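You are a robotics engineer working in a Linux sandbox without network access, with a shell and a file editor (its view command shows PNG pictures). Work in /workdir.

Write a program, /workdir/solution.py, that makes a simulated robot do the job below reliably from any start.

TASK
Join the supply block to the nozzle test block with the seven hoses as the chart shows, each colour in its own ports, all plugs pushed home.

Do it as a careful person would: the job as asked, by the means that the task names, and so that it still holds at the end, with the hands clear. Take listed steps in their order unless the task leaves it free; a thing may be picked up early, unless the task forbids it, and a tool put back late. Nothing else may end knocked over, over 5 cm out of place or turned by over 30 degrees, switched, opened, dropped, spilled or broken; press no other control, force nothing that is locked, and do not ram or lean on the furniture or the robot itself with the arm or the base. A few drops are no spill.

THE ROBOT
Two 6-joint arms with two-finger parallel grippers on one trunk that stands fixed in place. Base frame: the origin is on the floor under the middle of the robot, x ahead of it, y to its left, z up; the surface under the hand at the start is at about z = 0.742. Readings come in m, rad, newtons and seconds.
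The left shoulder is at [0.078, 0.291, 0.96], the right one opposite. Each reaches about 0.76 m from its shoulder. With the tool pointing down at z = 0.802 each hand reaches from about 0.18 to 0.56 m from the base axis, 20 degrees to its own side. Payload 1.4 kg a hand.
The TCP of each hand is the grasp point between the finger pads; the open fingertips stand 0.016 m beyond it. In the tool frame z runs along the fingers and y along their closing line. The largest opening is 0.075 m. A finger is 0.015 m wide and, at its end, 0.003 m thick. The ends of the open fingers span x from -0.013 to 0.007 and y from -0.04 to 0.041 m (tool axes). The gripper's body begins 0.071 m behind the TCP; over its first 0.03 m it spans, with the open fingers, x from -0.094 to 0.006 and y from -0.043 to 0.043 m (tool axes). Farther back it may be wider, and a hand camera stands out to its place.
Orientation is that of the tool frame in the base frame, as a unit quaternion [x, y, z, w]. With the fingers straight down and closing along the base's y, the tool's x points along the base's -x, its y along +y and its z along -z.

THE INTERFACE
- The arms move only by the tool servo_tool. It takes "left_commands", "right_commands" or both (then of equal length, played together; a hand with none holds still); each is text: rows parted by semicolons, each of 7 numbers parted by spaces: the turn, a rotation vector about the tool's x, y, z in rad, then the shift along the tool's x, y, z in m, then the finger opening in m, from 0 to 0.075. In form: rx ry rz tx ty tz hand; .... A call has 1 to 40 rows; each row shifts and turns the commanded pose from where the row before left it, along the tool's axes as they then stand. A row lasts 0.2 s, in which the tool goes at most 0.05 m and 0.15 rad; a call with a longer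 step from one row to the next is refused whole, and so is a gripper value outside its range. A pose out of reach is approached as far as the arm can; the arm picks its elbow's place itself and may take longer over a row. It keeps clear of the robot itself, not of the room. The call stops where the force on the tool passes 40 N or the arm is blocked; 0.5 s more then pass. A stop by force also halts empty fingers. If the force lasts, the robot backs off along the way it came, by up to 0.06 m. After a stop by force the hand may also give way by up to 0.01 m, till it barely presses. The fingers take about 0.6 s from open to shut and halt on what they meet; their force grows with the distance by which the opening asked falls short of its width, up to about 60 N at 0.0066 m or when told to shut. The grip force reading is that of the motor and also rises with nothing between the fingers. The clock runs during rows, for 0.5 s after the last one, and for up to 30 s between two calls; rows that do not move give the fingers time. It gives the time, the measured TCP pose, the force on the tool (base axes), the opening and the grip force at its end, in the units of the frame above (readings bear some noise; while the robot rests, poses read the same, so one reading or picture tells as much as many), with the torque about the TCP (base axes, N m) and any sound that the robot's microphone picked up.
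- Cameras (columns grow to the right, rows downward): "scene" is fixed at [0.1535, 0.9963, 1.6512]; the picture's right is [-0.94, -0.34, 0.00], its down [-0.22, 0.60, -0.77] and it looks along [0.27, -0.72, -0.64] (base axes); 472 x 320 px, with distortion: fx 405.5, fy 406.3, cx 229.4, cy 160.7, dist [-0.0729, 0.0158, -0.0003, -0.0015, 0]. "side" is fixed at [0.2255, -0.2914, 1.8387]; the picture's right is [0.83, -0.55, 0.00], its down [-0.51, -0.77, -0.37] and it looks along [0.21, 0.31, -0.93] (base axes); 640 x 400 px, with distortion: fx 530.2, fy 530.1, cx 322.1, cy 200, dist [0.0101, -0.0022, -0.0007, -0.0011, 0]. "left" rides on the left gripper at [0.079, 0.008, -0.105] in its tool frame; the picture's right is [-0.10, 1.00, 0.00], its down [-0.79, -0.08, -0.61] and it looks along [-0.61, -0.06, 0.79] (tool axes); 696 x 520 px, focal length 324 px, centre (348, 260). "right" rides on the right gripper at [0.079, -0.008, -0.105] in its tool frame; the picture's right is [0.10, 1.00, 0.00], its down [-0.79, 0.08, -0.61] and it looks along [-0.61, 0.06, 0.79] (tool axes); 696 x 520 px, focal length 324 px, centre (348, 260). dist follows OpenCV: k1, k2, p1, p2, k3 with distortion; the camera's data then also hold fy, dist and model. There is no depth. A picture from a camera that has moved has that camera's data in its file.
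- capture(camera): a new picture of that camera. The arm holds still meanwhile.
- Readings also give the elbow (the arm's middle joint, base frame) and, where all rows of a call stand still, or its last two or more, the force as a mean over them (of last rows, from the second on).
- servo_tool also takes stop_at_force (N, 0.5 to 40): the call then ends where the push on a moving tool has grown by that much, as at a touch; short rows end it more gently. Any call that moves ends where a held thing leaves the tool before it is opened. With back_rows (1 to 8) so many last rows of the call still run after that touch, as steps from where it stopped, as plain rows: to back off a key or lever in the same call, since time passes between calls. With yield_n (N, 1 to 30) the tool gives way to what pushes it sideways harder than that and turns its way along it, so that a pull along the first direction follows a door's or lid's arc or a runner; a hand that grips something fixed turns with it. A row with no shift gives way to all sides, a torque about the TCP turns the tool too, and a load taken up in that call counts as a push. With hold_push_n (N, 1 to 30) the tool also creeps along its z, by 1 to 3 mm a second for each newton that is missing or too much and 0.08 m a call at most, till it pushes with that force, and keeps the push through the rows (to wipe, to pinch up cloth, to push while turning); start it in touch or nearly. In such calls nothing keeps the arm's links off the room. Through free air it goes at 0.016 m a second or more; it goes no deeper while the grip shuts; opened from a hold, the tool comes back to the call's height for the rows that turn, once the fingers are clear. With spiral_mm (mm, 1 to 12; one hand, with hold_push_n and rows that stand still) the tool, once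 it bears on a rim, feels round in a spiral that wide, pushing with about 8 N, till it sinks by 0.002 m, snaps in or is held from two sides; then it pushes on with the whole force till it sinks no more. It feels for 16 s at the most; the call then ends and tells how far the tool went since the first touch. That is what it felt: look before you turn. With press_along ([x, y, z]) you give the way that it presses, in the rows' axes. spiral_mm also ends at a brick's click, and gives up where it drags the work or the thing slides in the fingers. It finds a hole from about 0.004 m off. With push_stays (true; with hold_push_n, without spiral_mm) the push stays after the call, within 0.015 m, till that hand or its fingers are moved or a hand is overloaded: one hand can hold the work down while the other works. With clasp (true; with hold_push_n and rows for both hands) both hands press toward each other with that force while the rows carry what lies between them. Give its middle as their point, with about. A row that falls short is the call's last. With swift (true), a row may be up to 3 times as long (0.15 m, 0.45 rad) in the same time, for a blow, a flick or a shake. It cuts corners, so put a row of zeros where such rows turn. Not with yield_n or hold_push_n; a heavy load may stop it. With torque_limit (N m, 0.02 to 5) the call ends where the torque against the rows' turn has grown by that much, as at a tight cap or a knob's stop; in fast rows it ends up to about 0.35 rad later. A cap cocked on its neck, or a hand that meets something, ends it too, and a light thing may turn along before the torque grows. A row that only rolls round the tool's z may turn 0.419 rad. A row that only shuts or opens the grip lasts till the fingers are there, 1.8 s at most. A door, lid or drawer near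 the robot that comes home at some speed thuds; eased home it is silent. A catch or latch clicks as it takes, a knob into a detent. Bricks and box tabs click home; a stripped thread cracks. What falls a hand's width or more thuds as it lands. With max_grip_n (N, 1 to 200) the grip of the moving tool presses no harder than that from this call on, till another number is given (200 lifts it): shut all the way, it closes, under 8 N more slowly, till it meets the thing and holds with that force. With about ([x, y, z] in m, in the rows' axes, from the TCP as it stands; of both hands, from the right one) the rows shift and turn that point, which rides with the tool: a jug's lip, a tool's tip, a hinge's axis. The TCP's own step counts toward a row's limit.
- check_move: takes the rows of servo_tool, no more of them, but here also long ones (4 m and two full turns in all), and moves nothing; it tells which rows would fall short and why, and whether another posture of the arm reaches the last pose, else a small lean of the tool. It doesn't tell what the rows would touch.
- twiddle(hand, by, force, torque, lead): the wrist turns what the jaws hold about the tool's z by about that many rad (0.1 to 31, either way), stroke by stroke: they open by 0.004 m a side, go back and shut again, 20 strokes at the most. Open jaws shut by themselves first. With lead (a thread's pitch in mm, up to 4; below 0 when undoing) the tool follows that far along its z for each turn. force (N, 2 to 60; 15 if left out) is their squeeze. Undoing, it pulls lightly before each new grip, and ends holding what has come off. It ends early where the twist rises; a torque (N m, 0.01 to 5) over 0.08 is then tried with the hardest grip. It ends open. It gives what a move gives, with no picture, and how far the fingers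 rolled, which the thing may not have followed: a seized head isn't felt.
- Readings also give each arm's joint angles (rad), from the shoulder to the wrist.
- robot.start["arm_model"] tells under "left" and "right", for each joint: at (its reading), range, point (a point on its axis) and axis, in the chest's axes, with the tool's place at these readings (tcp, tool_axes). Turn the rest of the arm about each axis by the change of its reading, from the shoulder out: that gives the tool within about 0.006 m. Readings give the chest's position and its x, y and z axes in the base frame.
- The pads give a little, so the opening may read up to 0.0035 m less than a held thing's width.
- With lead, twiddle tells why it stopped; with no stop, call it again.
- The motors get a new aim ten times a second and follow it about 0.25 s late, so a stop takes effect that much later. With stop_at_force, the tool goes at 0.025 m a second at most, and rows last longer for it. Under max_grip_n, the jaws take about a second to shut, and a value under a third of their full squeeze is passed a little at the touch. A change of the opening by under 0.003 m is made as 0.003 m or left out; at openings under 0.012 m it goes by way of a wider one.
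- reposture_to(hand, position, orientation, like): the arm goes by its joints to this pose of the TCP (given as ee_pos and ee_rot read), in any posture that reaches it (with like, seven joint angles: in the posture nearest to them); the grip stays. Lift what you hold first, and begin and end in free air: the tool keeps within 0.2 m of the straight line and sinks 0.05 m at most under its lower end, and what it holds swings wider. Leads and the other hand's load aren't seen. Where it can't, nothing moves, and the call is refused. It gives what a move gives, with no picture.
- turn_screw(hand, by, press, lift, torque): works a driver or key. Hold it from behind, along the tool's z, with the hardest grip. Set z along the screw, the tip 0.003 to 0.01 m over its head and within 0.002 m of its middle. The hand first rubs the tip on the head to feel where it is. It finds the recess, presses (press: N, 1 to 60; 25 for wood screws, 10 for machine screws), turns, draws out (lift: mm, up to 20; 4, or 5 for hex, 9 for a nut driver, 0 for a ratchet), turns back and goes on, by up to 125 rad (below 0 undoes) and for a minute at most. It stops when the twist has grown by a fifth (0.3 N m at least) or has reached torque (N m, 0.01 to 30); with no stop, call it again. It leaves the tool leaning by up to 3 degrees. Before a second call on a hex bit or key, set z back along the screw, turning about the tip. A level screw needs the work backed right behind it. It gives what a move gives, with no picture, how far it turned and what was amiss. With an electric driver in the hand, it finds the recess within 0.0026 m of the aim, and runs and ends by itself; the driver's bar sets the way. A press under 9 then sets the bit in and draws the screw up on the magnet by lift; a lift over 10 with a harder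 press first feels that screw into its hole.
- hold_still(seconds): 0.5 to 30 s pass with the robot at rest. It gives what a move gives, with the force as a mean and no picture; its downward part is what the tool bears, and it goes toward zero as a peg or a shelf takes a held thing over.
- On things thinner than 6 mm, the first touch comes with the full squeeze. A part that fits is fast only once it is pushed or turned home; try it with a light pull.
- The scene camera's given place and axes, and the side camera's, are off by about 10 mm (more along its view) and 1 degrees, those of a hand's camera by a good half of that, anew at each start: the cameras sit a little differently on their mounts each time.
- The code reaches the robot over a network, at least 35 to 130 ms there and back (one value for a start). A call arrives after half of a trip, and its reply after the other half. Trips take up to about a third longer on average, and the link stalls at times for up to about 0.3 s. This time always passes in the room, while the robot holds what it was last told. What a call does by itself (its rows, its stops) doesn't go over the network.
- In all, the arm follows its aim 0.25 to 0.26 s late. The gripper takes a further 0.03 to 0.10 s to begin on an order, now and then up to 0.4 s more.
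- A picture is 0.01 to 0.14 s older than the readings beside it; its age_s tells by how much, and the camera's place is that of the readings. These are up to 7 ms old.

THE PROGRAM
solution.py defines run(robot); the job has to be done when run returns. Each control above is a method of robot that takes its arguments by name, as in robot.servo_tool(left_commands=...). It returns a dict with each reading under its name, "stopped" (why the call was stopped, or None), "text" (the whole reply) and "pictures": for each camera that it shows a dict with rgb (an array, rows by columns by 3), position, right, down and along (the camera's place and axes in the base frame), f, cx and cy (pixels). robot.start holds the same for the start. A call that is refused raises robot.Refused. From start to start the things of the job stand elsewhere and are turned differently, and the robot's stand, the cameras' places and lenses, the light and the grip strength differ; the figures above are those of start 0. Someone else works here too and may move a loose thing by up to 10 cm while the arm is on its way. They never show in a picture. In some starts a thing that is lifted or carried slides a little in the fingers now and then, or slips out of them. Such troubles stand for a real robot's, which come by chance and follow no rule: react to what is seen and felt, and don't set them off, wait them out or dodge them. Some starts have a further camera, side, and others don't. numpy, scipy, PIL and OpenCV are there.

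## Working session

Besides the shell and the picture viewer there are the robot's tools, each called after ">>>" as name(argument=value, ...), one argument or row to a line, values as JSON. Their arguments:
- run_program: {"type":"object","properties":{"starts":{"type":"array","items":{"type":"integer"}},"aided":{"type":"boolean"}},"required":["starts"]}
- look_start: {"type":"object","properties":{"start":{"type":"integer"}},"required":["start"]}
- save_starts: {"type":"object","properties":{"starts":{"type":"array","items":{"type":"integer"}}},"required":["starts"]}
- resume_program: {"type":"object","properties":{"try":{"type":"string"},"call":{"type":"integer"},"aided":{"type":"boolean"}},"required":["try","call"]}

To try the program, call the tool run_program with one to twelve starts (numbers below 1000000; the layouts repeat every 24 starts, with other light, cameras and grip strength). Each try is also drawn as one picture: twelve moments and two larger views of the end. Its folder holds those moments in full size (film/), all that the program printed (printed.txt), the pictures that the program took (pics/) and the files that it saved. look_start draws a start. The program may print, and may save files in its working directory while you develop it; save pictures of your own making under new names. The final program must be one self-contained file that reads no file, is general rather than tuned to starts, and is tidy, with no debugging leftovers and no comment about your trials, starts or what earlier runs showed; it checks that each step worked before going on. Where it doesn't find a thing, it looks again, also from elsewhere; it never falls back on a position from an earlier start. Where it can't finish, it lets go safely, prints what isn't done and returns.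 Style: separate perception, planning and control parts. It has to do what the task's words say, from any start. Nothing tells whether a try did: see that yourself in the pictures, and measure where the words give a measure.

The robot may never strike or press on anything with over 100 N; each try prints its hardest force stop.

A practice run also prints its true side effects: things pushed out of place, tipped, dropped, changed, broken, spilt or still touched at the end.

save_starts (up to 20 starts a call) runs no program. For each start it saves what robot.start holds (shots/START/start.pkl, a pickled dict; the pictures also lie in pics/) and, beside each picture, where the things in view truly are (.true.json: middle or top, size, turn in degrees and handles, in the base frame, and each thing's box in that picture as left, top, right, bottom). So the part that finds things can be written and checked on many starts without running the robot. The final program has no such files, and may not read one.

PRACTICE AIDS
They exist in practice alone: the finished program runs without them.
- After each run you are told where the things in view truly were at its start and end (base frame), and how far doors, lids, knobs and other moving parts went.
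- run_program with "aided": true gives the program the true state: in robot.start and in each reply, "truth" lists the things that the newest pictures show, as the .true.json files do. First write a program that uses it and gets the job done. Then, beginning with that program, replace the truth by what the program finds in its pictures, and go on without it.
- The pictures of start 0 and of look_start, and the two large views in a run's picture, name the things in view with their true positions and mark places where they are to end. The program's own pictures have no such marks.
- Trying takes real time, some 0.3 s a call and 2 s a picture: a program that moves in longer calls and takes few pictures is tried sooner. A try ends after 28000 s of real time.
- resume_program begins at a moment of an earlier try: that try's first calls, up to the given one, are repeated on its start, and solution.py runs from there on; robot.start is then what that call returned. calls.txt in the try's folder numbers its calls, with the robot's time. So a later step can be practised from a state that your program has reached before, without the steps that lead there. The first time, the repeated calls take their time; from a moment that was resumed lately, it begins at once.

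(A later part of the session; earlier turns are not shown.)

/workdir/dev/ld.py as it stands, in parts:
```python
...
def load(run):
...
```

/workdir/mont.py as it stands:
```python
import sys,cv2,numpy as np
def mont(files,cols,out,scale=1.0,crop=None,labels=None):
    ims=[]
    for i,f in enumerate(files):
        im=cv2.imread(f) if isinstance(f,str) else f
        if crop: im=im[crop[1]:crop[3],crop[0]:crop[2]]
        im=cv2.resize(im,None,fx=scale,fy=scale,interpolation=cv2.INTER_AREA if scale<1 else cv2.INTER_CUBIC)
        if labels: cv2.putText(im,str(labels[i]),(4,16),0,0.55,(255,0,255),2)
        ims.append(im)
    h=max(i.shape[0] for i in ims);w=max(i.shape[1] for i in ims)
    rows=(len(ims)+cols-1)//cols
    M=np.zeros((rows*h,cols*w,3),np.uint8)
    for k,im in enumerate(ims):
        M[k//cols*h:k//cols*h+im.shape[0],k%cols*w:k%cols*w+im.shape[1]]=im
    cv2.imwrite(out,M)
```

>>> run_program(
  starts=[146,147,148,152,161,163,170,171,172,176,185,187],
  aided=true,
)

```text
start 146: the program ran to its end; ended at 227 s after 124 calls; force stops 0; side effects: hs blue b is still touched; picture: runs/041_start146/film.png
truly, at the start (base frame, m): white hose middle [0.428, 0.101, 0.747]; white hose plug middle [0.281, 0.121, 0.747], turned -102.0 degrees; white hose plug middle [0.576, 0.101, 0.747], turned -86.0 degrees; yellow hose middle [0.347, 0.101, 0.751]; yellow hose plug middle [0.199, 0.103, 0.747], turned 89.0 degrees; yellow hose plug middle [0.496, 0.115, 0.748], turned 112.0 degrees; orange hose middle [0.349, 0.057, 0.744]; orange hose plug middle [0.202, 0.074, 0.747], turned 84.0 degrees; orange hose plug middle [0.496, 0.041, 0.747], turned 84.0 degrees; black hose middle [0.361, -0.007, 0.744]; black hose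 plug middle [0.213, -0.018, 0.747], turned 94.0 degrees; black hose plug middle [0.508, 0.005, 0.747], turned 94.0 degrees; blue hose middle [0.349, -0.176, 0.744]; blue hose plug middle [0.201, -0.196, 0.747], turned 101.0 degrees; blue hose plug middle [0.497, -0.163, 0.747], turned 95.0 degrees; red hose middle [0.375, -0.341, 0.744]
truly, at the end (base frame, m): white hose middle [0.428, 0.101, 0.747]; white hose plug middle [0.281, 0.121, 0.747], turned -102.0 degrees; white hose plug middle [0.576, 0.101, 0.747], turned -86.0 degrees; yellow hose middle [0.347, 0.101, 0.751]; yellow hose plug middle [0.199, 0.103, 0.747], turned 89.0 degrees; yellow hose plug middle [0.496, 0.115, 0.748], turned 112.0 degrees; orange hose middle [0.349, 0.057, 0.744]; orange hose plug middle [0.202, 0.074, 0.747], turned 84.0 degrees; orange hose plug middle [0.496, 0.041, 0.747], turned 84.0 degrees; black hose middle [0.361, -0.007, 0.744]; black hose plug middle [0.213, -0.018, 0.747], turned 94.0 degrees; black hose plug middle [0.508, 0.005, 0.747], turned 94.0 degrees; blue hose middle [0.339, -0.199, 0.974]; blue hose plug middle [0.326, -0.2, 0.828], turned 116.0 degrees; blue hose plug middle [0.411, -0.179, 1.085], turned 112.0 degrees; red hose middle [0.375, -0.341, 0.744]

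start 147: the program ran to its end; ended at 141 s after 84 calls; force stops 1, the hardest at 40 N; side effects: hs black a is still touched; picture: runs/041_start147/film.png
truly, at the start (base frame, m): white hose middle [0.452, 0.277, 0.744]; white hose plug middle [0.304, 0.272, 0.747], turned 92.0 degrees; white hose plug middle [0.6, 0.283, 0.747], turned 92.0 degrees; yellow hose middle [0.562, 0.245, 0.744]; yellow hose plug middle [0.414, 0.234, 0.747], turned 94.0 degrees; yellow hose plug middle [0.71, 0.255, 0.747], turned 94.0 degrees; orange hose middle [0.52, 0.175, 0.744]; orange hose plug middle [0.372, 0.179, 0.747], turned 89.0 degrees; orange hose plug middle [0.668, 0.172, 0.747], turned 89.0 degrees; black hose middle [0.475, 0.136, 0.744]; black hose plug middle [0.326, 0.133, 0.747], turned 90.0 degrees; black hose plug middle [0.623, 0.132, 0.747], turned 90.0 degrees; blue hose middle [0.442, -0.148, 0.744]; blue hose plug middle [0.295, -0.136, 0.747], turned 86.0 degrees; blue hose plug middle [0.591, -0.15, 0.747], turned 87.0 degrees; red hose middle [0.481, -0.197, 0.744]
truly, at the end (base frame, m): white hose middle [0.452, 0.277, 0.744]; white hose plug middle [0.304, 0.272, 0.747], turned 92.0 degrees; white hose plug middle [0.6, 0.283, 0.747], turned 92.0 degrees; yellow hose middle [0.562, 0.245, 0.744]; yellow hose plug middle [0.414, 0.234, 0.747], turned 94.0 degrees; yellow hose plug middle [0.71, 0.255, 0.747], turned 94.0 degrees; orange hose middle [0.52, 0.175, 0.744]; orange hose plug middle [0.372, 0.179, 0.747], turned 89.0 degrees; orange hose plug middle [0.668, 0.172, 0.747], turned 89.0 degrees; black hose middle [0.497, 0.095, 1.021]; black hose plug middle [0.411, 0.133, 1.085], turned 77.0 degrees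; black hose plug middle [0.521, 0.08, 0.882], turned 36.0 degrees; blue hose middle [0.442, -0.148, 0.744]; blue hose plug middle [0.295, -0.136, 0.747], turned 86.0 degrees; blue hose plug middle [0.591, -0.15, 0.747], turned 87.0 degrees; red hose middle [0.481, -0.197, 0.744]

start 148: the program ran to its end; ended at 113 s after 71 calls; force stops 0; side effects: hs blue a is still touched; picture: runs/041_start148/film.png
truly, at the start (base frame, m): white hose middle [0.531, 0.272, 0.744]; white hose plug middle [0.383, 0.279, 0.747], turned 87.0 degrees; white hose plug middle [0.679, 0.266, 0.747], turned 87.0 degrees; yellow hose middle [0.411, 0.18, 0.748]; yellow hose plug middle [0.287, 0.097, 0.747], turned -58.0 degrees; yellow hose plug middle [0.528, 0.271, 0.752], turned -51.0 degrees; orange hose middle [0.496, 0.2, 0.744]; orange hose plug middle [0.348, 0.202, 0.747], turned 88.0 degrees; orange hose plug middle [0.644, 0.205, 0.747], turned 93.0 degrees; black hose middle [0.478, 0.161, 0.745]; black hose plug middle [0.33, 0.159, 0.748], turned 90.0 degrees; black hose plug middle [0.627, 0.166, 0.747], turned 93.0 degrees; blue hose middle [0.535, -0.15, 0.744]; blue hose plug middle [0.388, -0.141, 0.747], turned 84.0 degrees; blue hose plug middle [0.684, -0.147, 0.747], turned 93.0 degrees; red hose middle [0.457, -0.184, 0.744]
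truly, at the end (base frame, m): white hose middle [0.531, 0.272, 0.744]; white hose plug middle [0.383, 0.279, 0.747], turned 87.0 degrees; white hose plug middle [0.679, 0.266, 0.747], turned 87.0 degrees; yellow hose middle [0.411, 0.18, 0.748]; yellow hose plug middle [0.287, 0.097, 0.747], turned -58.0 degrees; yellow hose plug middle [0.528, 0.271, 0.752], turned -51.0 degrees; orange hose middle [0.496, 0.2, 0.744]; orange hose plug middle [0.348, 0.202, 0.747], turned 88.0 degrees; orange hose plug middle [0.644, 0.205, 0.747], turned 93.0 degrees; black hose middle [0.478, 0.161, 0.745]; black hose plug middle [0.33, 0.159, 0.748], turned 90.0 degrees; black hose plug middle [0.627, 0.166, 0.747], turned 93.0 degrees; blue hose middle [0.563, -0.12, 1.022]; blue hose plug middle [0.468, -0.149, 1.086], turned 103.0 degrees; blue hose plug middle [0.603, -0.108, 0.884], turned 117.0 degrees; red hose middle [0.457, -0.184, 0.744]

start 152: the program ran to its end; ended at 231 s after 128 calls; force stops 1, the hardest at 40 N; side effects: hs blue a is still touched; picture: runs/041_start152/film.png
truly, at the start (base frame, m): white hose middle [0.545, 0.275, 0.746]; white hose plug middle [0.402, 0.313, 0.748], turned 76.0 degrees; white hose plug middle [0.689, 0.239, 0.747], turned 77.0 degrees; yellow hose middle [0.455, 0.294, 0.744]; yellow hose plug middle [0.307, 0.298, 0.747], turned 88.0 degrees; yellow hose plug middle [0.604, 0.29, 0.747], turned 88.0 degrees; orange hose middle [0.467, 0.255, 0.744]; orange hose plug middle [0.319, 0.265, 0.747], turned 86.0 degrees; orange hose plug middle [0.615, 0.244, 0.747], turned 86.0 degrees; black hose middle [0.445, 0.21, 0.744]; black hose plug middle [0.297, 0.22, 0.747], turned 86.0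 degrees; black hose plug middle [0.593, 0.201, 0.747], turned 86.0 degrees; blue hose middle [0.466, -0.096, 0.744]; blue hose plug middle [0.319, -0.088, 0.747], turned 90.0 degrees; blue hose plug middle [0.615, -0.094, 0.747], turned 89.0 degrees; red hose middle [0.514, -0.192, 0.747]
truly, at the end (base frame, m): white hose middle [0.545, 0.275, 0.746]; white hose plug middle [0.402, 0.313, 0.748], turned 76.0 degrees; white hose plug middle [0.689, 0.239, 0.747], turned 77.0 degrees; yellow hose middle [0.455, 0.294, 0.744]; yellow hose plug middle [0.307, 0.298, 0.747], turned 88.0 degrees; yellow hose plug middle [0.604, 0.29, 0.747], turned 88.0 degrees; orange hose middle [0.467, 0.255, 0.744]; orange hose plug middle [0.319, 0.265, 0.747], turned 86.0 degrees; orange hose plug middle [0.615, 0.244, 0.747], turned 86.0 degrees; black hose middle [0.445, 0.21, 0.744]; black hose plug middle [0.297, 0.22, 0.747], turned 86.0 degrees; black hose plug middle [0.593, 0.201, 0.747], turned 86.0 degrees; blue hose middle [0.496, -0.059, 1.054]; blue hose plug middle [0.409, -0.089, 1.084], turned 102.0 degrees; blue hose plug middle [0.538, -0.042, 0.92], turned 112.0 degrees; red hose middle [0.516, -0.181, 0.747]

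start 161: the program ran to its end; ended at 113 s after 71 calls; force stops 0; side effects: hs black b is still touched; picture: runs/041_start161/film.png
truly, at the start (base frame, m): white hose middle [0.412, 0.185, 0.744]; white hose plug middle [0.264, 0.185, 0.747], turned 90.0 degrees; white hose plug middle [0.56, 0.185, 0.747], turned 90.0 degrees; yellow hose middle [0.471, 0.147, 0.744]; yellow hose plug middle [0.323, 0.148, 0.747], turned 90.0 degrees; yellow hose plug middle [0.62, 0.145, 0.747], turned 90.0 degrees; orange hose middle [0.425, 0.091, 0.744]; orange hose plug middle [0.277, 0.089, 0.747], turned 91.0 degrees; orange hose plug middle [0.573, 0.093, 0.747], turned 91.0 degrees; black hose middle [0.393, 0.036, 0.744]; black hose plug middle [0.244, 0.023, 0.747], turned 92.0 degrees; black hose plug middle [0.54, 0.034, 0.747], turned 92.0 degrees; blue hose middle [0.43, -0.279, 0.744]; blue hose plug middle [0.282, -0.278, 0.747], turned 90.0 degrees; blue hose plug middle [0.578, -0.279, 0.747], turned 90.0 degrees; red hose middle [0.415, -0.311, 0.744]
truly, at the end (base frame, m): white hose middle [0.412, 0.185, 0.744]; white hose plug middle [0.264, 0.185, 0.747], turned 90.0 degrees; white hose plug middle [0.56, 0.185, 0.747], turned 90.0 degrees; yellow hose middle [0.471, 0.147, 0.744]; yellow hose plug middle [0.323, 0.148, 0.747], turned 90.0 degrees; yellow hose plug middle [0.62, 0.145, 0.747], turned 90.0 degrees; orange hose middle [0.425, 0.092, 0.744]; orange hose plug middle [0.277, 0.09, 0.747], turned 92.0 degrees; orange hose plug middle [0.573, 0.093, 0.747], turned 91.0 degrees; black hose middle [0.41, 0.08, 0.976]; black hose plug middle [0.39, 0.087, 0.83], turned 74.0 degrees; black hose plug middle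 [0.469, 0.029, 1.088], turned 64.0 degrees; blue hose middle [0.43, -0.279, 0.744]; blue hose plug middle [0.282, -0.278, 0.747], turned 90.0 degrees; blue hose plug middle [0.578, -0.279, 0.747], turned 90.0 degrees; red hose middle [0.415, -0.311, 0.744]

start 163: the program ran to its end; ended at 119 s after 72 calls; force stops 0; side effects: hs black a is still touched; picture: runs/041_start163/film.png
truly, at the start (base frame, m): white hose middle [0.47, 0.266, 0.744]; white hose plug middle [0.322, 0.267, 0.747], turned 90.0 degrees; white hose plug middle [0.618, 0.266, 0.747], turned 90.0 degrees; yellow hose middle [0.408, 0.23, 0.744]; yellow hose plug middle [0.26, 0.229, 0.747], turned 90.0 degrees; yellow hose plug middle [0.556, 0.23, 0.747], turned 90.0 degrees; orange hose middle [0.495, 0.184, 0.744]; orange hose plug middle [0.347, 0.181, 0.747], turned 91.0 degrees; orange hose plug middle [0.643, 0.188, 0.747], turned 91.0 degrees; black hose middle [0.41, 0.135, 0.744]; black hose plug middle [0.26, 0.128, 0.747], turned 90.0 degrees; black hose plug middle [0.557, 0.128, 0.747], turned 90.0 degrees; blue hose middle [0.461, -0.156, 0.744]; blue hose plug middle [0.313, -0.175, 0.747], turned 97.0 degrees; blue hose plug middle [0.608, -0.136, 0.747], turned 98.0 degrees; red hose middle [0.437, -0.209, 0.744]
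truly, at the end (base frame, m): white hose middle [0.47, 0.266, 0.744]; white hose plug middle [0.322, 0.267, 0.747], turned 90.0 degrees; white hose plug middle [0.618, 0.266, 0.747], turned 90.0 degrees; yellow hose middle [0.408, 0.23, 0.744]; yellow hose plug middle [0.26, 0.229, 0.747], turned 90.0 degrees; yellow hose plug middle [0.556, 0.23, 0.747], turned 90.0 degrees; orange hose middle [0.495, 0.184, 0.744]; orange hose plug middle [0.347, 0.181, 0.747], turned 91.0 degrees; orange hose plug middle [0.643, 0.188, 0.747], turned 91.0 degrees; black hose middle [0.306, 0.078, 0.966]; black hose plug middle [0.341, 0.13, 1.093], turned -32.0 degrees; black hose plug middle [0.288, 0.076, 0.82], turned -38.0 degrees; blue hose middle [0.461, -0.156, 0.744]; blue hose plug middle [0.313, -0.175, 0.747], turned 97.0 degrees; blue hose plug middle [0.608, -0.136, 0.747], turned 98.0 degrees; red hose middle [0.437, -0.209, 0.744]

start 170: the program ran to its end; ended at 206 s after 115 calls; force stops 0; side effects: hs blue b is still touched; picture: runs/041_start170/film.png
truly, at the start (base frame, m): white hose middle [0.428, 0.101, 0.747]; white hose plug middle [0.281, 0.121, 0.747], turned -102.0 degrees; white hose plug middle [0.576, 0.101, 0.747], turned -86.0 degrees; yellow hose middle [0.347, 0.101, 0.751]; yellow hose plug middle [0.199, 0.103, 0.747], turned 89.0 degrees; yellow hose plug middle [0.496, 0.115, 0.748], turned 112.0 degrees; orange hose middle [0.349, 0.057, 0.744]; orange hose plug middle [0.202, 0.074, 0.747], turned 84.0 degrees; orange hose plug middle [0.496, 0.041, 0.747], turned 84.0 degrees; black hose middle [0.361, -0.007, 0.744]; black hose plug middle [0.213, -0.018, 0.747], turned 94.0 degrees; black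 hose plug middle [0.508, 0.005, 0.747], turned 94.0 degrees; blue hose middle [0.349, -0.176, 0.744]; blue hose plug middle [0.201, -0.196, 0.747], turned 101.0 degrees; blue hose plug middle [0.497, -0.163, 0.747], turned 95.0 degrees; red hose middle [0.375, -0.341, 0.744]
truly, at the end (base frame, m): white hose middle [0.428, 0.101, 0.747]; white hose plug middle [0.281, 0.121, 0.747], turned -102.0 degrees; white hose plug middle [0.576, 0.101, 0.747], turned -86.0 degrees; yellow hose middle [0.347, 0.101, 0.751]; yellow hose plug middle [0.199, 0.103, 0.747], turned 89.0 degrees; yellow hose plug middle [0.496, 0.115, 0.748], turned 112.0 degrees; orange hose middle [0.349, 0.057, 0.744]; orange hose plug middle [0.202, 0.074, 0.747], turned 84.0 degrees; orange hose plug middle [0.496, 0.041, 0.747], turned 84.0 degrees; black hose middle [0.361, -0.007, 0.744]; black hose plug middle [0.213, -0.018, 0.747], turned 94.0 degrees; black hose plug middle [0.508, 0.005, 0.747], turned 94.0 degrees; blue hose middle [0.35, -0.195, 0.979]; blue hose plug middle [0.32, -0.206, 0.835], turned 127.0 degrees; blue hose plug middle [0.431, -0.172, 1.086], turned 114.0 degrees; red hose middle [0.375, -0.341, 0.744]

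start 171: the program ran to its end; ended at 104 s after 68 calls; force stops 0; side effects: hs black a is still touched; picture: runs/041_start171/film.png
truly, at the start (base frame, m): white hose middle [0.452, 0.277, 0.744]; white hose plug middle [0.304, 0.272, 0.747], turned 92.0 degrees; white hose plug middle [0.6, 0.283, 0.747], turned 92.0 degrees; yellow hose middle [0.562, 0.245, 0.744]; yellow hose plug middle [0.414, 0.234, 0.747], turned 94.0 degrees; yellow hose plug middle [0.71, 0.255, 0.747], turned 94.0 degrees; orange hose middle [0.52, 0.175, 0.744]; orange hose plug middle [0.372, 0.179, 0.747], turned 89.0 degrees; orange hose plug middle [0.668, 0.172, 0.747], turned 89.0 degrees; black hose middle [0.475, 0.136, 0.744]; black hose plug middle [0.326, 0.133, 0.747], turned 90.0 degrees; black hose plug middle [0.623, 0.132, 0.747], turned 90.0 degrees; blue hose middle [0.442, -0.148, 0.744]; blue hose plug middle [0.295, -0.136, 0.747], turned 86.0 degrees; blue hose plug middle [0.591, -0.15, 0.747], turned 87.0 degrees; red hose middle [0.481, -0.197, 0.744]
truly, at the end (base frame, m): white hose middle [0.452, 0.277, 0.744]; white hose plug middle [0.304, 0.272, 0.747], turned 92.0 degrees; white hose plug middle [0.6, 0.283, 0.747], turned 92.0 degrees; yellow hose middle [0.562, 0.245, 0.744]; yellow hose plug middle [0.414, 0.234, 0.747], turned 94.0 degrees; yellow hose plug middle [0.71, 0.255, 0.747], turned 94.0 degrees; orange hose middle [0.52, 0.175, 0.744]; orange hose plug middle [0.372, 0.179, 0.747], turned 89.0 degrees; orange hose plug middle [0.668, 0.172, 0.747], turned 89.0 degrees; black hose middle [0.488, 0.096, 1.001]; black hose plug middle [0.408, 0.133, 1.082], turned 69.0 degrees; black hose plug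 middle [0.499, 0.087, 0.859], turned 38.0 degrees; blue hose middle [0.442, -0.148, 0.744]; blue hose plug middle [0.295, -0.136, 0.747], turned 86.0 degrees; blue hose plug middle [0.591, -0.15, 0.747], turned 87.0 degrees; red hose middle [0.481, -0.197, 0.744]

start 172: the program ran to its end; ended at 113 s after 71 calls; force stops 0; side effects: hs blue a is still touched; picture: runs/041_start172/film.png
truly, at the start (base frame, m): white hose middle [0.531, 0.272, 0.744]; white hose plug middle [0.383, 0.279, 0.747], turned 87.0 degrees; white hose plug middle [0.679, 0.266, 0.747], turned 87.0 degrees; yellow hose middle [0.411, 0.18, 0.748]; yellow hose plug middle [0.287, 0.097, 0.747], turned -58.0 degrees; yellow hose plug middle [0.528, 0.271, 0.752], turned -51.0 degrees; orange hose middle [0.496, 0.2, 0.744]; orange hose plug middle [0.348, 0.202, 0.747], turned 88.0 degrees; orange hose plug middle [0.644, 0.205, 0.747], turned 93.0 degrees; black hose middle [0.478, 0.161, 0.745]; black hose plug middle [0.33, 0.159, 0.748], turned 90.0 degrees; black hose plug middle [0.627, 0.166, 0.747], turned 93.0 degrees; blue hose middle [0.535, -0.15, 0.744]; blue hose plug middle [0.388, -0.141, 0.747], turned 84.0 degrees; blue hose plug middle [0.684, -0.147, 0.747], turned 93.0 degrees; red hose middle [0.457, -0.184, 0.744]
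truly, at the end (base frame, m): white hose middle [0.531, 0.272, 0.744]; white hose plug middle [0.383, 0.279, 0.747], turned 87.0 degrees; white hose plug middle [0.679, 0.266, 0.747], turned 87.0 degrees; yellow hose middle [0.411, 0.18, 0.748]; yellow hose plug middle [0.287, 0.097, 0.747], turned -58.0 degrees; yellow hose plug middle [0.528, 0.271, 0.752], turned -51.0 degrees; orange hose middle [0.496, 0.2, 0.744]; orange hose plug middle [0.348, 0.202, 0.747], turned 88.0 degrees; orange hose plug middle [0.644, 0.205, 0.747], turned 93.0 degrees; black hose middle [0.478, 0.161, 0.745]; black hose plug middle [0.33, 0.159, 0.748], turned 90.0 degrees; black hose plug middle [0.627, 0.166, 0.747], turned 93.0 degrees; blue hose middle [0.544, -0.116, 1.012]; blue hose plug middle [0.468, -0.146, 1.083], turned 102.0 degrees; blue hose plug middle [0.546, -0.108, 0.869], turned 123.0 degrees; red hose middle [0.457, -0.184, 0.744]

start 176: the program ran to its end; ended at 151 s after 85 calls; force stops 0; side effects: hs blue a is still touched; picture: runs/041_start176/film.png
truly, at the start (base frame, m): white hose middle [0.545, 0.275, 0.746]; white hose plug middle [0.401, 0.313, 0.748], turned 76.0 degrees; white hose plug middle [0.689, 0.239, 0.747], turned 77.0 degrees; yellow hose middle [0.455, 0.295, 0.744]; yellow hose plug middle [0.307, 0.299, 0.747], turned 88.0 degrees; yellow hose plug middle [0.604, 0.291, 0.747], turned 88.0 degrees; orange hose middle [0.467, 0.255, 0.744]; orange hose plug middle [0.319, 0.265, 0.747], turned 86.0 degrees; orange hose plug middle [0.615, 0.245, 0.747], turned 86.0 degrees; black hose middle [0.445, 0.21, 0.744]; black hose plug middle [0.297, 0.22, 0.747], turned 86.0 degrees; black hose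 plug middle [0.593, 0.201, 0.747], turned 86.0 degrees; blue hose middle [0.466, -0.095, 0.744]; blue hose plug middle [0.319, -0.088, 0.747], turned 90.0 degrees; blue hose plug middle [0.615, -0.094, 0.747], turned 89.0 degrees; red hose middle [0.514, -0.192, 0.747]
truly, at the end (base frame, m): white hose middle [0.545, 0.275, 0.746]; white hose plug middle [0.401, 0.313, 0.748], turned 76.0 degrees; white hose plug middle [0.689, 0.239, 0.747], turned 77.0 degrees; yellow hose middle [0.455, 0.295, 0.744]; yellow hose plug middle [0.307, 0.299, 0.747], turned 88.0 degrees; yellow hose plug middle [0.604, 0.291, 0.747], turned 88.0 degrees; orange hose middle [0.467, 0.255, 0.744]; orange hose plug middle [0.319, 0.265, 0.747], turned 86.0 degrees; orange hose plug middle [0.615, 0.245, 0.747], turned 86.0 degrees; black hose middle [0.445, 0.21, 0.744]; black hose plug middle [0.297, 0.22, 0.747], turned 86.0 degrees; black hose plug middle [0.593, 0.201, 0.747], turned 86.0 degrees; blue hose middle [0.377, -0.05, 0.951]; blue hose plug middle [0.395, -0.093, 1.092], turned -136.0 degrees; blue hose plug middle [0.368, -0.022, 0.804], turned -139.0 degrees; red hose middle [0.514, -0.192, 0.747]

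start 185: the program ran to its end; ended at 114 s after 71 calls; force stops 0; side effects: hs black b is still touched; picture: runs/041_start185/film.png
truly, at the start (base frame, m): white hose middle [0.412, 0.185, 0.744]; white hose plug middle [0.264, 0.185, 0.747], turned 90.0 degrees; white hose plug middle [0.56, 0.185, 0.747], turned 90.0 degrees; yellow hose middle [0.471, 0.147, 0.744]; yellow hose plug middle [0.323, 0.148, 0.747], turned 90.0 degrees; yellow hose plug middle [0.62, 0.145, 0.747], turned 90.0 degrees; orange hose middle [0.425, 0.091, 0.744]; orange hose plug middle [0.277, 0.089, 0.747], turned 91.0 degrees; orange hose plug middle [0.573, 0.093, 0.747], turned 91.0 degrees; black hose middle [0.393, 0.036, 0.744]; black hose plug middle [0.244, 0.023, 0.747], turned 92.0 degrees; black hose plug middle [0.54, 0.034, 0.747], turned 92.0 degrees; blue hose middle [0.43, -0.279, 0.744]; blue hose plug middle [0.282, -0.278, 0.747], turned 90.0 degrees; blue hose plug middle [0.578, -0.279, 0.747], turned 90.0 degrees; red hose middle [0.415, -0.311, 0.744]
truly, at the end (base frame, m): white hose middle [0.412, 0.185, 0.744]; white hose plug middle [0.264, 0.185, 0.747], turned 90.0 degrees; white hose plug middle [0.56, 0.185, 0.747], turned 90.0 degrees; yellow hose middle [0.471, 0.147, 0.744]; yellow hose plug middle [0.323, 0.148, 0.747], turned 90.0 degrees; yellow hose plug middle [0.62, 0.145, 0.747], turned 90.0 degrees; orange hose middle [0.425, 0.091, 0.744]; orange hose plug middle [0.277, 0.089, 0.747], turned 91.0 degrees; orange hose plug middle [0.573, 0.093, 0.747], turned 91.0 degrees; black hose middle [0.398, 0.073, 0.974]; black hose plug middle [0.354, 0.083, 0.833], turned 74.0 degrees; black hose plug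 middle [0.468, 0.024, 1.085], turned 65.0 degrees; blue hose middle [0.43, -0.279, 0.744]; blue hose plug middle [0.282, -0.278, 0.747], turned 90.0 degrees; blue hose plug middle [0.578, -0.279, 0.747], turned 90.0 degrees; red hose middle [0.415, -0.311, 0.744]

start 187: the program ran to its end; ended at 122 s after 72 calls; force stops 0; side effects: hs black a is still touched; picture: runs/041_start187/film.png
truly, at the start (base frame, m): white hose middle [0.47, 0.266, 0.744]; white hose plug middle [0.322, 0.267, 0.747], turned 90.0 degrees; white hose plug middle [0.618, 0.266, 0.747], turned 90.0 degrees; yellow hose middle [0.408, 0.23, 0.744]; yellow hose plug middle [0.26, 0.229, 0.747], turned 90.0 degrees; yellow hose plug middle [0.556, 0.23, 0.747], turned 90.0 degrees; orange hose middle [0.495, 0.184, 0.744]; orange hose plug middle [0.347, 0.181, 0.747], turned 91.0 degrees; orange hose plug middle [0.643, 0.188, 0.747], turned 91.0 degrees; black hose middle [0.41, 0.135, 0.744]; black hose plug middle [0.26, 0.128, 0.747], turned 90.0 degrees; black hose plug middle [0.557, 0.128, 0.747], turned 90.0 degrees; blue hose middle [0.461, -0.156, 0.744]; blue hose plug middle [0.313, -0.175, 0.747], turned 97.0 degrees; blue hose plug middle [0.608, -0.136, 0.747], turned 98.0 degrees; red hose middle [0.437, -0.209, 0.744]
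truly, at the end (base frame, m): white hose middle [0.47, 0.266, 0.744]; white hose plug middle [0.322, 0.267, 0.747], turned 90.0 degrees; white hose plug middle [0.618, 0.266, 0.747], turned 90.0 degrees; yellow hose middle [0.408, 0.23, 0.744]; yellow hose plug middle [0.26, 0.229, 0.747], turned 90.0 degrees; yellow hose plug middle [0.556, 0.23, 0.747], turned 90.0 degrees; orange hose middle [0.495, 0.184, 0.744]; orange hose plug middle [0.347, 0.181, 0.747], turned 91.0 degrees; orange hose plug middle [0.643, 0.188, 0.747], turned 91.0 degrees; black hose middle [0.307, 0.065, 0.97]; black hose plug middle [0.344, 0.132, 1.093], turned -35.0 degrees; black hose plug middle [0.287, 0.036, 0.827], turned -39.0 degrees; blue hose middle [0.461, -0.156, 0.744]; blue hose plug middle [0.313, -0.175, 0.747], turned 97.0 degrees; blue hose plug middle [0.608, -0.136, 0.747], turned 98.0 degrees; red hose middle [0.437, -0.209, 0.744]
```

```bash
cd /workdir && for s in 146 170 147 152 176; do echo "== $s"; grep -E "pick|held|SETB|!!|best|close|lying|fallen" runs/041_start$s/out.txt | grep -v -e raise -e Error -e File | cut -c1-135 | head -26; done
```

```text
== 146
[63 t92] lying blue 0.75 [ 0.201 -0.198  0.747] T[ 201 -196  747] tilt 90 d[-0.5 -1.9 -0.2]
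[63 t92] best cost 5.53 right
[66 t98] best cost 5.53 right
[69 t103] lying blue 0.63 [ 0.499 -0.165  0.746] T[ 497 -163  747] tilt 90 d[ 2.2 -1.9 -1. ]
[69 t103] best cost 1.88 left
[71 t114] close blue 0.73 T[ 497 -163  747] tilt 90 d[ 3.5 -1.6  0.6]
[73 t120] pick left angle 73 open 0.028 cost 2.09 [ 1.1 -2.3 12.1] roll 0.41
[75 t121] held blue 0.06 w 0.0000 angle 73 [-1.2 -0.   8.9] T[ 499 -178  747] tilt 90 d[ 4.   4.1 12.8]
[75 t121] SETBACK the fingers did not close on the plug
Setback: the fingers did not close on the plug.
[85 t141] fallen blue 0.71 [ 0.201 -0.195  0.746] T[ 202 -194  747] tilt 90 d[-1.2 -0.9 -1.1]
[85 t141] fallen blue 0.71 [ 0.201 -0.195  0.746] T[ 202 -194  747] tilt 90 d[-1.2 -0.9 -1.1]
[85 t141] best cost 4.43 right
[88 t151] lying blue 0.75 [ 0.201 -0.197  0.747] T[ 202 -194  747] tilt 90 d[-0.6 -2.5 -0.3]
[88 t151] lying blue 0.52 [0.589 0.212 0.745] T[ 499 -179  747] tilt 90 d[ 90.3 391.3  -1.6]
[88 t151] best cost 4.43 right
[91 t158] best cost 4.43 right
[93 t163] close blue 0.72 T[ 202 -194  747] tilt 90 d[ 0.1 -1.6 -0.5]
[95 t168] pick right angle 72 open 0.019 cost 4.71 [ 0.3  1.3 22.2] roll -0.21
[97 t169] held blue 0.27 w 0.0000 angle 72 [ 0.5  0.2 22.4] T[ 201 -199  747] tilt 90 d[-1.7 -1.6  1.6]
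[97 t169] SETBACK the fingers did not close on the plug
Setback: the fingers did not close on the plug.
[107 t186] fallen blue 0.70 [ 0.2   -0.195  0.745] T[ 201 -194  747] tilt 90 d[-1.4 -1.4 -1.6]
[107 t186] fallen blue 0.70 [ 0.2   -0.195  0.745] T[ 201 -194  747] tilt 90 d[-1.3 -1.4 -1.6]
[107 t186] best cost 5.85 right
[110 t195] lying blue 0.74 [ 0.201 -0.197  0.747] T[ 201 -194  747] tilt 90 d[ 0.4 -3.4 -0.2]
== 170
[63 t90] lying blue 0.76 [ 0.201 -0.197  0.746] T[ 201 -196  747] tilt 90 d[ 0.1 -1.  -0.9]
[63 t90] lying blue 0.53 [0.587 0.215 0.746] T[ 497 -163  747] tilt 90 d[ 90.  377.5  -0.7]
[63 t90] best cost 5.37 right
[66 t98] best cost 5.37 right
[69 t103] lying blue 0.63 [ 0.499 -0.165  0.746] T[ 497 -163  747] tilt 90 d[ 1.9 -2.3 -1.3]
[69 t103] lying blue 0.52 [ 0.75  -0.081  0.745] T[ 497 -163  747] tilt 90 d[253.3  82.4  -2. ]
[69 t103] best cost 1.87 left
[71 t117] close blue 0.70 T[ 497 -163  747] tilt 90 d[ 2.9 -1.9  0.3]
[73 t122] pick left angle 73 open 0.028 cost 2.08 [ 1.2 -2.5 13. ] roll 0.41
[75 t123] held blue 0.18 w 0.0000 angle 73 [ 1.3  1.  14.4] T[ 500 -175  747] tilt 90 d[5.3 1.1 7. ]
[75 t123] SETBACK the fingers did not close on the plug
Setback: the fingers did not close on the plug.
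[85 t143] fallen blue 0.70 [ 0.202 -0.195  0.746] T[ 204 -194  747] tilt 90 d[-2.1 -1.5 -0.5]
[85 t143] fallen blue 0.70 [ 0.202 -0.195  0.746] T[ 204 -194  747] tilt 90 d[-2.1 -1.5 -0.5]
[85 t143] best cost 4.71 right
[88 t152] lying blue 0.76 [ 0.204 -0.196  0.746] T[ 204 -194  747] tilt 90 d[-0.3 -2.  -1. ]
[88 t152] best cost 4.71 right
[91 t157] best cost 4.71 right
[93 t161] close blue 0.73 T[ 204 -194  747] tilt 90 d[-0.4 -1.8 -1.1]
[95 t166] pick right angle 71 open 0.019 cost 5.11 [-2.   0.8 22. ] roll -0.21
[97 t167] held blue 0.17 w 0.0000 angle 71 [-3.1  2.1 22.8] T[ 203 -199  747] tilt 90 d[-1.3 -0.6 -0.7]
[97 t167] SETBACK the fingers did not close on the plug
Setback: the fingers did not close on the plug.
[107 t183] fallen blue 0.68 [ 0.202 -0.188  0.746] T[ 203 -187  747] tilt 90 d[-1.3 -0.9 -1.1]
[107 t183] fallen blue 0.56 [ 0.499 -0.166  0.746] T[ 499 -165  747] tilt 90 d[-0.2 -1.2 -1.2]
[107 t183] fallen blue 0.56 [ 0.499 -0.166  0.746] T[ 499 -165  747] tilt 90 d[-0.2 -1.2 -1.1]
== 147
[60 t87] lying black 0.64 [0.332 0.128 0.746] T[326 133 747] tilt 90 d[ 5.8 -4.7 -0.5]
[60 t87] lying black 0.56 [0.631 0.126 0.746] T[623 132 747] tilt 90 d[ 7.9 -6.4 -0.5]
[60 t87] best cost 1.77 left
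[62 t96] close black 0.57 T[326 133 747] tilt 90 d[ 5.9 -5.   0.1]
[64 t102] pick left angle 103 open 0.028 cost 1.78 [ 7.5  1.3 35.7] roll -0.21
[65 t102]    !! stopped in row 1 (left hand): the force on the tool passed its limit at 40 N (the readings are from after the stop); th
[66 t102] held black 0.11 w 0.0000 angle 103 [ 4.9  2.3 36.3] T[326 133 747] tilt 90 d[  3.4 -18.8   6.8]
[66 t102] SETBACK the fingers did not close on the plug
Setback: the fingers did not close on the plug.
[72 t113] lying black 0.63 [0.332 0.128 0.746] T[326 133 747] tilt 90 d[ 6.1 -5.3 -1.3]
[72 t113] lying black 0.61 [0.632 0.126 0.747] T[623 132 747] tilt 90 d[ 8.8 -5.9 -0.4]
[72 t113] best cost 2.96 left
[76 t122] best cost 2.96 left
[78 t129] close black 0.59 T[326 133 747] tilt 90 d[ 6.7 -6.6 -1.2]
[80 t134] pick left angle 92 open 0.019 cost 3.02 [ 1.5 -1.1 15.1] roll -0.41
[82 t136] held black 0.53 w 0.0122 angle 92 [ 2.4 -0.5 16.7] T[327 131 747] tilt 90 d[ 6.2 -7.2 -2.3]
== 152
[60 t84] lying blue 0.59 [ 0.31  -0.092  0.747] T[319 -88 747] tilt 90 d[-8.8 -4.4  0.1]
[60 t84] lying blue 0.58 [ 0.609 -0.099  0.746] T[615 -94 747] tilt 90 d[-5.8 -5.2 -0.5]
[60 t84] best cost 1.62 left
[62 t93] close blue 0.66 T[319 -88 747] tilt 90 d[-11.1  -2.1   0.2]
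[64 t99] pick left angle 105 open 0.028 cost 1.75 [ 3.9  2.4 23.2] roll 0.21
[66 t100] held blue 0.48 w 0.0000 angle 105 [ 5.3  3.2 20.8] T[318 -90 747] tilt 90 d[-10.1  -1.9   1. ]
[66 t100] SETBACK the fingers did not close on the plug
Setback: the fingers did not close on the plug.
[72 t111] lying blue 0.61 [ 0.31  -0.093  0.747] T[318 -89 747] tilt 90 d[-8.4 -4.2  0.1]
[72 t111] lying blue 0.59 [ 0.608 -0.1    0.747] T[615 -94 747] tilt 90 d[-6.6 -5.9 -0.2]
[72 t111] best cost 3.34 left
[76 t119] best cost 3.34 left
[79 t125] lying blue 0.71 [ 0.308 -0.094  0.746] T[318 -89 747] tilt 90 d[-9.8 -5.1 -0.8]
[79 t125] lying blue 0.53 [ 0.605 -0.104  0.746] T[615 -94 747] tilt 90 d[ -9.6 -10.   -0.5]
[79 t125] lying blue 0.51 [0.684 0.406 0.747] T[615 -94 747] tilt 90 d[ 69.2 499.7  -0.2]
[79 t125] best cost 2.97 right
[81 t132] close blue 0.63 T[318 -89 747] tilt 90 d[-8.3 -2.8  0. ]
[83 t138] pick right angle 95 open 0.019 cost 3.45 [ 4.4  2.1 16.7] roll 0.41
[85 t138] held blue 0.48 w 0.0000 angle 95 [ 7.1 -1.7 22.6] T[318 -86 747] tilt 90 d[-10.1  -2.4  -1.5]
[85 t138] SETBACK the fingers did not close on the plug
Setback: the fingers did not close on the plug.
[91 t149] lying blue 0.64 [ 0.31  -0.097  0.747] T[317 -91 747] tilt 90 d[-6.9 -5.8 -0.5]
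[91 t149] lying blue 0.60 [ 0.609 -0.103  0.747] T[614 -94 747] tilt 90 d[-4.8 -8.6 -0.1]
[91 t149] best cost 3.49 right
[95 t158] best cost 3.49 right
[98 t164] lying blue 0.71 [ 0.307 -0.096  0.746] T[317 -91 747] tilt 90 d[-10.   -4.7  -0.8]
== 176
[60 t86] lying blue 0.59 [ 0.608 -0.099  0.747] T[615 -94 747] tilt 90 d[-7.1 -4.6 -0.1]
[60 t86] lying blue 0.59 [ 0.309 -0.092  0.747] T[319 -88 747] tilt 90 d[-9.8 -4.  -0.1]
[60 t86] best cost 1.61 left
[62 t96] close blue 0.64 T[319 -88 747] tilt 90 d[-9.9 -2.8 -0.1]
[64 t102] pick left angle 105 open 0.028 cost 1.57 [ 1.7  0.  21.4] roll 0.21
[66 t103] held blue 0.51 w 0.0000 angle 105 [ 2.9  0.7 22.4] T[318 -88 747] tilt 90 d[-9.6 -1.5 -0.3]
[66 t103] SETBACK the fingers did not close on the plug
Setback: the fingers did not close on the plug.
[72 t115] lying blue 0.59 [ 0.606 -0.098  0.747] T[613 -94 747] tilt 90 d[-6.8 -4.1 -0.3]
[72 t115] lying blue 0.59 [ 0.308 -0.09   0.748] T[317 -86 747] tilt 90 d[-9.1 -4.   1.5]
[72 t115] best cost 2.92 left
[76 t122] best cost 2.92 left
[78 t128] close blue 0.63 T[317 -86 747] tilt 90 d[-10.   -2.4   0.4]
[81 t141] pick left angle -105 open 0.019 cost 3.66 [ 3.   0.2 10.9] roll -0.00
[83 t142] held blue 0.55 w 0.0130 angle -105 [ 2.4 -0.4 12.5] T[317 -88 747] tilt 90 d[-9.   0.  -1.2]
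```

```bash
cd /workdir && cat > dev/gs.py <<'E'
import glob,re,sys,collections
R=[]
for f in sorted(sum([glob.glob('/workdir/runs/%s/out.txt'%p) for p in sys.argv[1:]],[])):
    L=open(f).read().splitlines()
    for i,l in enumerate(L):
        m=re.search(r'\[(\d+) t.*pick (\w+) angle (\S+) open (\S+) cost (\S+) \[(.*)\] roll (\S+)',l)
        if not m: continue
        h=[x for x in L[i+1:i+4] if ' held ' in x]
        if not h: continue
        w=float(re.search(r'w (\S+)',h[0])[1]); c=list(map(float,m[6].split()))
        T=re.search(r'T\[(.*?)\]',h[0]); z=int(T[1].split()[2]) if T else 747
        if z>760: continue
        R.append((f.split('/')[-2],int(m[1]),m[2],float(m[3]),float(m[4]),float(m[5]),c,abs(float(m[7])),0.0116<w<0.0148))
S=collections.defaultdict(lambda:[0,0,0])
for r in R:
    a=r[3]; k=('neg' if a<0 else '57' if a<62 else '68-92' if a<98 else '105',round(r[7],1),r[4])
    S[k][0]+=1; S[k][1]+=not r[8]; S[k][2]+=(not r[8]) and r[6][2]>19
for k in sorted(S): print(k,'n %d missed %d (held up %d)'%tuple(S[k]))
E
python3 dev/gs.py '02[5-9]*' '03*' '04*' | head -50
cd dev && export OMP_NUM_THREADS=1 && python3 - <<'E'
from ld import *
ims=[];lab=[]
for s,ns in ((147,(62,66)),(152,(62,66)),(146,(75,97))):
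    L,caps,_=load('041_start%d'%s)
    for e in caps:
        if e['n'] in ns: ims.append(cv2.imread(e['file'])[::-1,::-1].copy()); lab.append('%d %d'%(s,e['n']))
mont(ims,2,'/workdir/v/n.png',0.85,labels=lab)
E
```

```text
('105', 0.0, 0.019) n 1 missed 1 (held up 1)
('105', 0.0, 0.028) n 5 missed 0 (held up 0)
('105', 0.1, 0.019) n 2 missed 1 (held up 0)
('105', 0.1, 0.028) n 2 missed 1 (held up 1)
('105', 0.2, 0.022) n 1 missed 1 (held up 0)
('105', 0.2, 0.028) n 7 missed 5 (held up 5)
('105', 0.4, 0.022) n 6 missed 0 (held up 0)
('57', 0.0, 0.019) n 12 missed 2 (held up 1)
('57', 0.0, 0.028) n 259 missed 60 (held up 1)
('57', 0.1, 0.019) n 14 missed 5 (held up 3)
('57', 0.1, 0.028) n 74 missed 10 (held up 4)
('57', 0.2, 0.019) n 3 missed 0 (held up 0)
('57', 0.2, 0.022) n 5 missed 0 (held up 0)
('57', 0.2, 0.028) n 4 missed 0 (held up 0)
('57', 0.3, 0.019) n 6 missed 6 (held up 6)
('57', 0.3, 0.022) n 5 missed 4 (held up 4)
('57', 0.3, 0.028) n 2 missed 0 (held up 0)
('57', 0.4, 0.022) n 2 missed 2 (held up 2)
('68-92', 0.0, 0.019) n 10 missed 1 (held up 1)
('68-92', 0.0, 0.028) n 40 missed 5 (held up 1)
('68-92', 0.1, 0.019) n 1 missed 0 (held up 0)
('68-92', 0.1, 0.028) n 4 missed 0 (held up 0)
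('68-92', 0.2, 0.019) n 3 missed 2 (held up 2)
('68-92', 0.2, 0.028) n 2 missed 0 (held up 0)
('68-92', 0.3, 0.019) n 2 missed 0 (held up 0)
('68-92', 0.3, 0.028) n 1 missed 0 (held up 0)
('68-92', 0.4, 0.019) n 4 missed 1 (held up 0)
('68-92', 0.4, 0.022) n 11 missed 1 (held up 0)
('68-92', 0.4, 0.028) n 5 missed 2 (held up 0)
('neg', 0.0, 0.019) n 4 missed 0 (held up 0)
('neg', 0.0, 0.028) n 8 missed 1 (held up 1)
('neg', 0.1, 0.019) n 2 missed 2 (held up 1)
('neg', 0.1, 0.028) n 4 missed 0 (held up 0)
('neg', 0.2, 0.028) n 3 missed 0 (held up 0)
('neg', 0.3, 0.019) n 1 missed 0 (held up 0)
('neg', 0.3, 0.028) n 4 missed 0 (held up 0)
('neg', 0.4, 0.019) n 5 missed 1 (held up 1)
('neg', 0.4, 0.022) n 3 missed 1 (held up 0)
('neg', 0.4, 0.028) n 4 missed 2 (held up 0)
```

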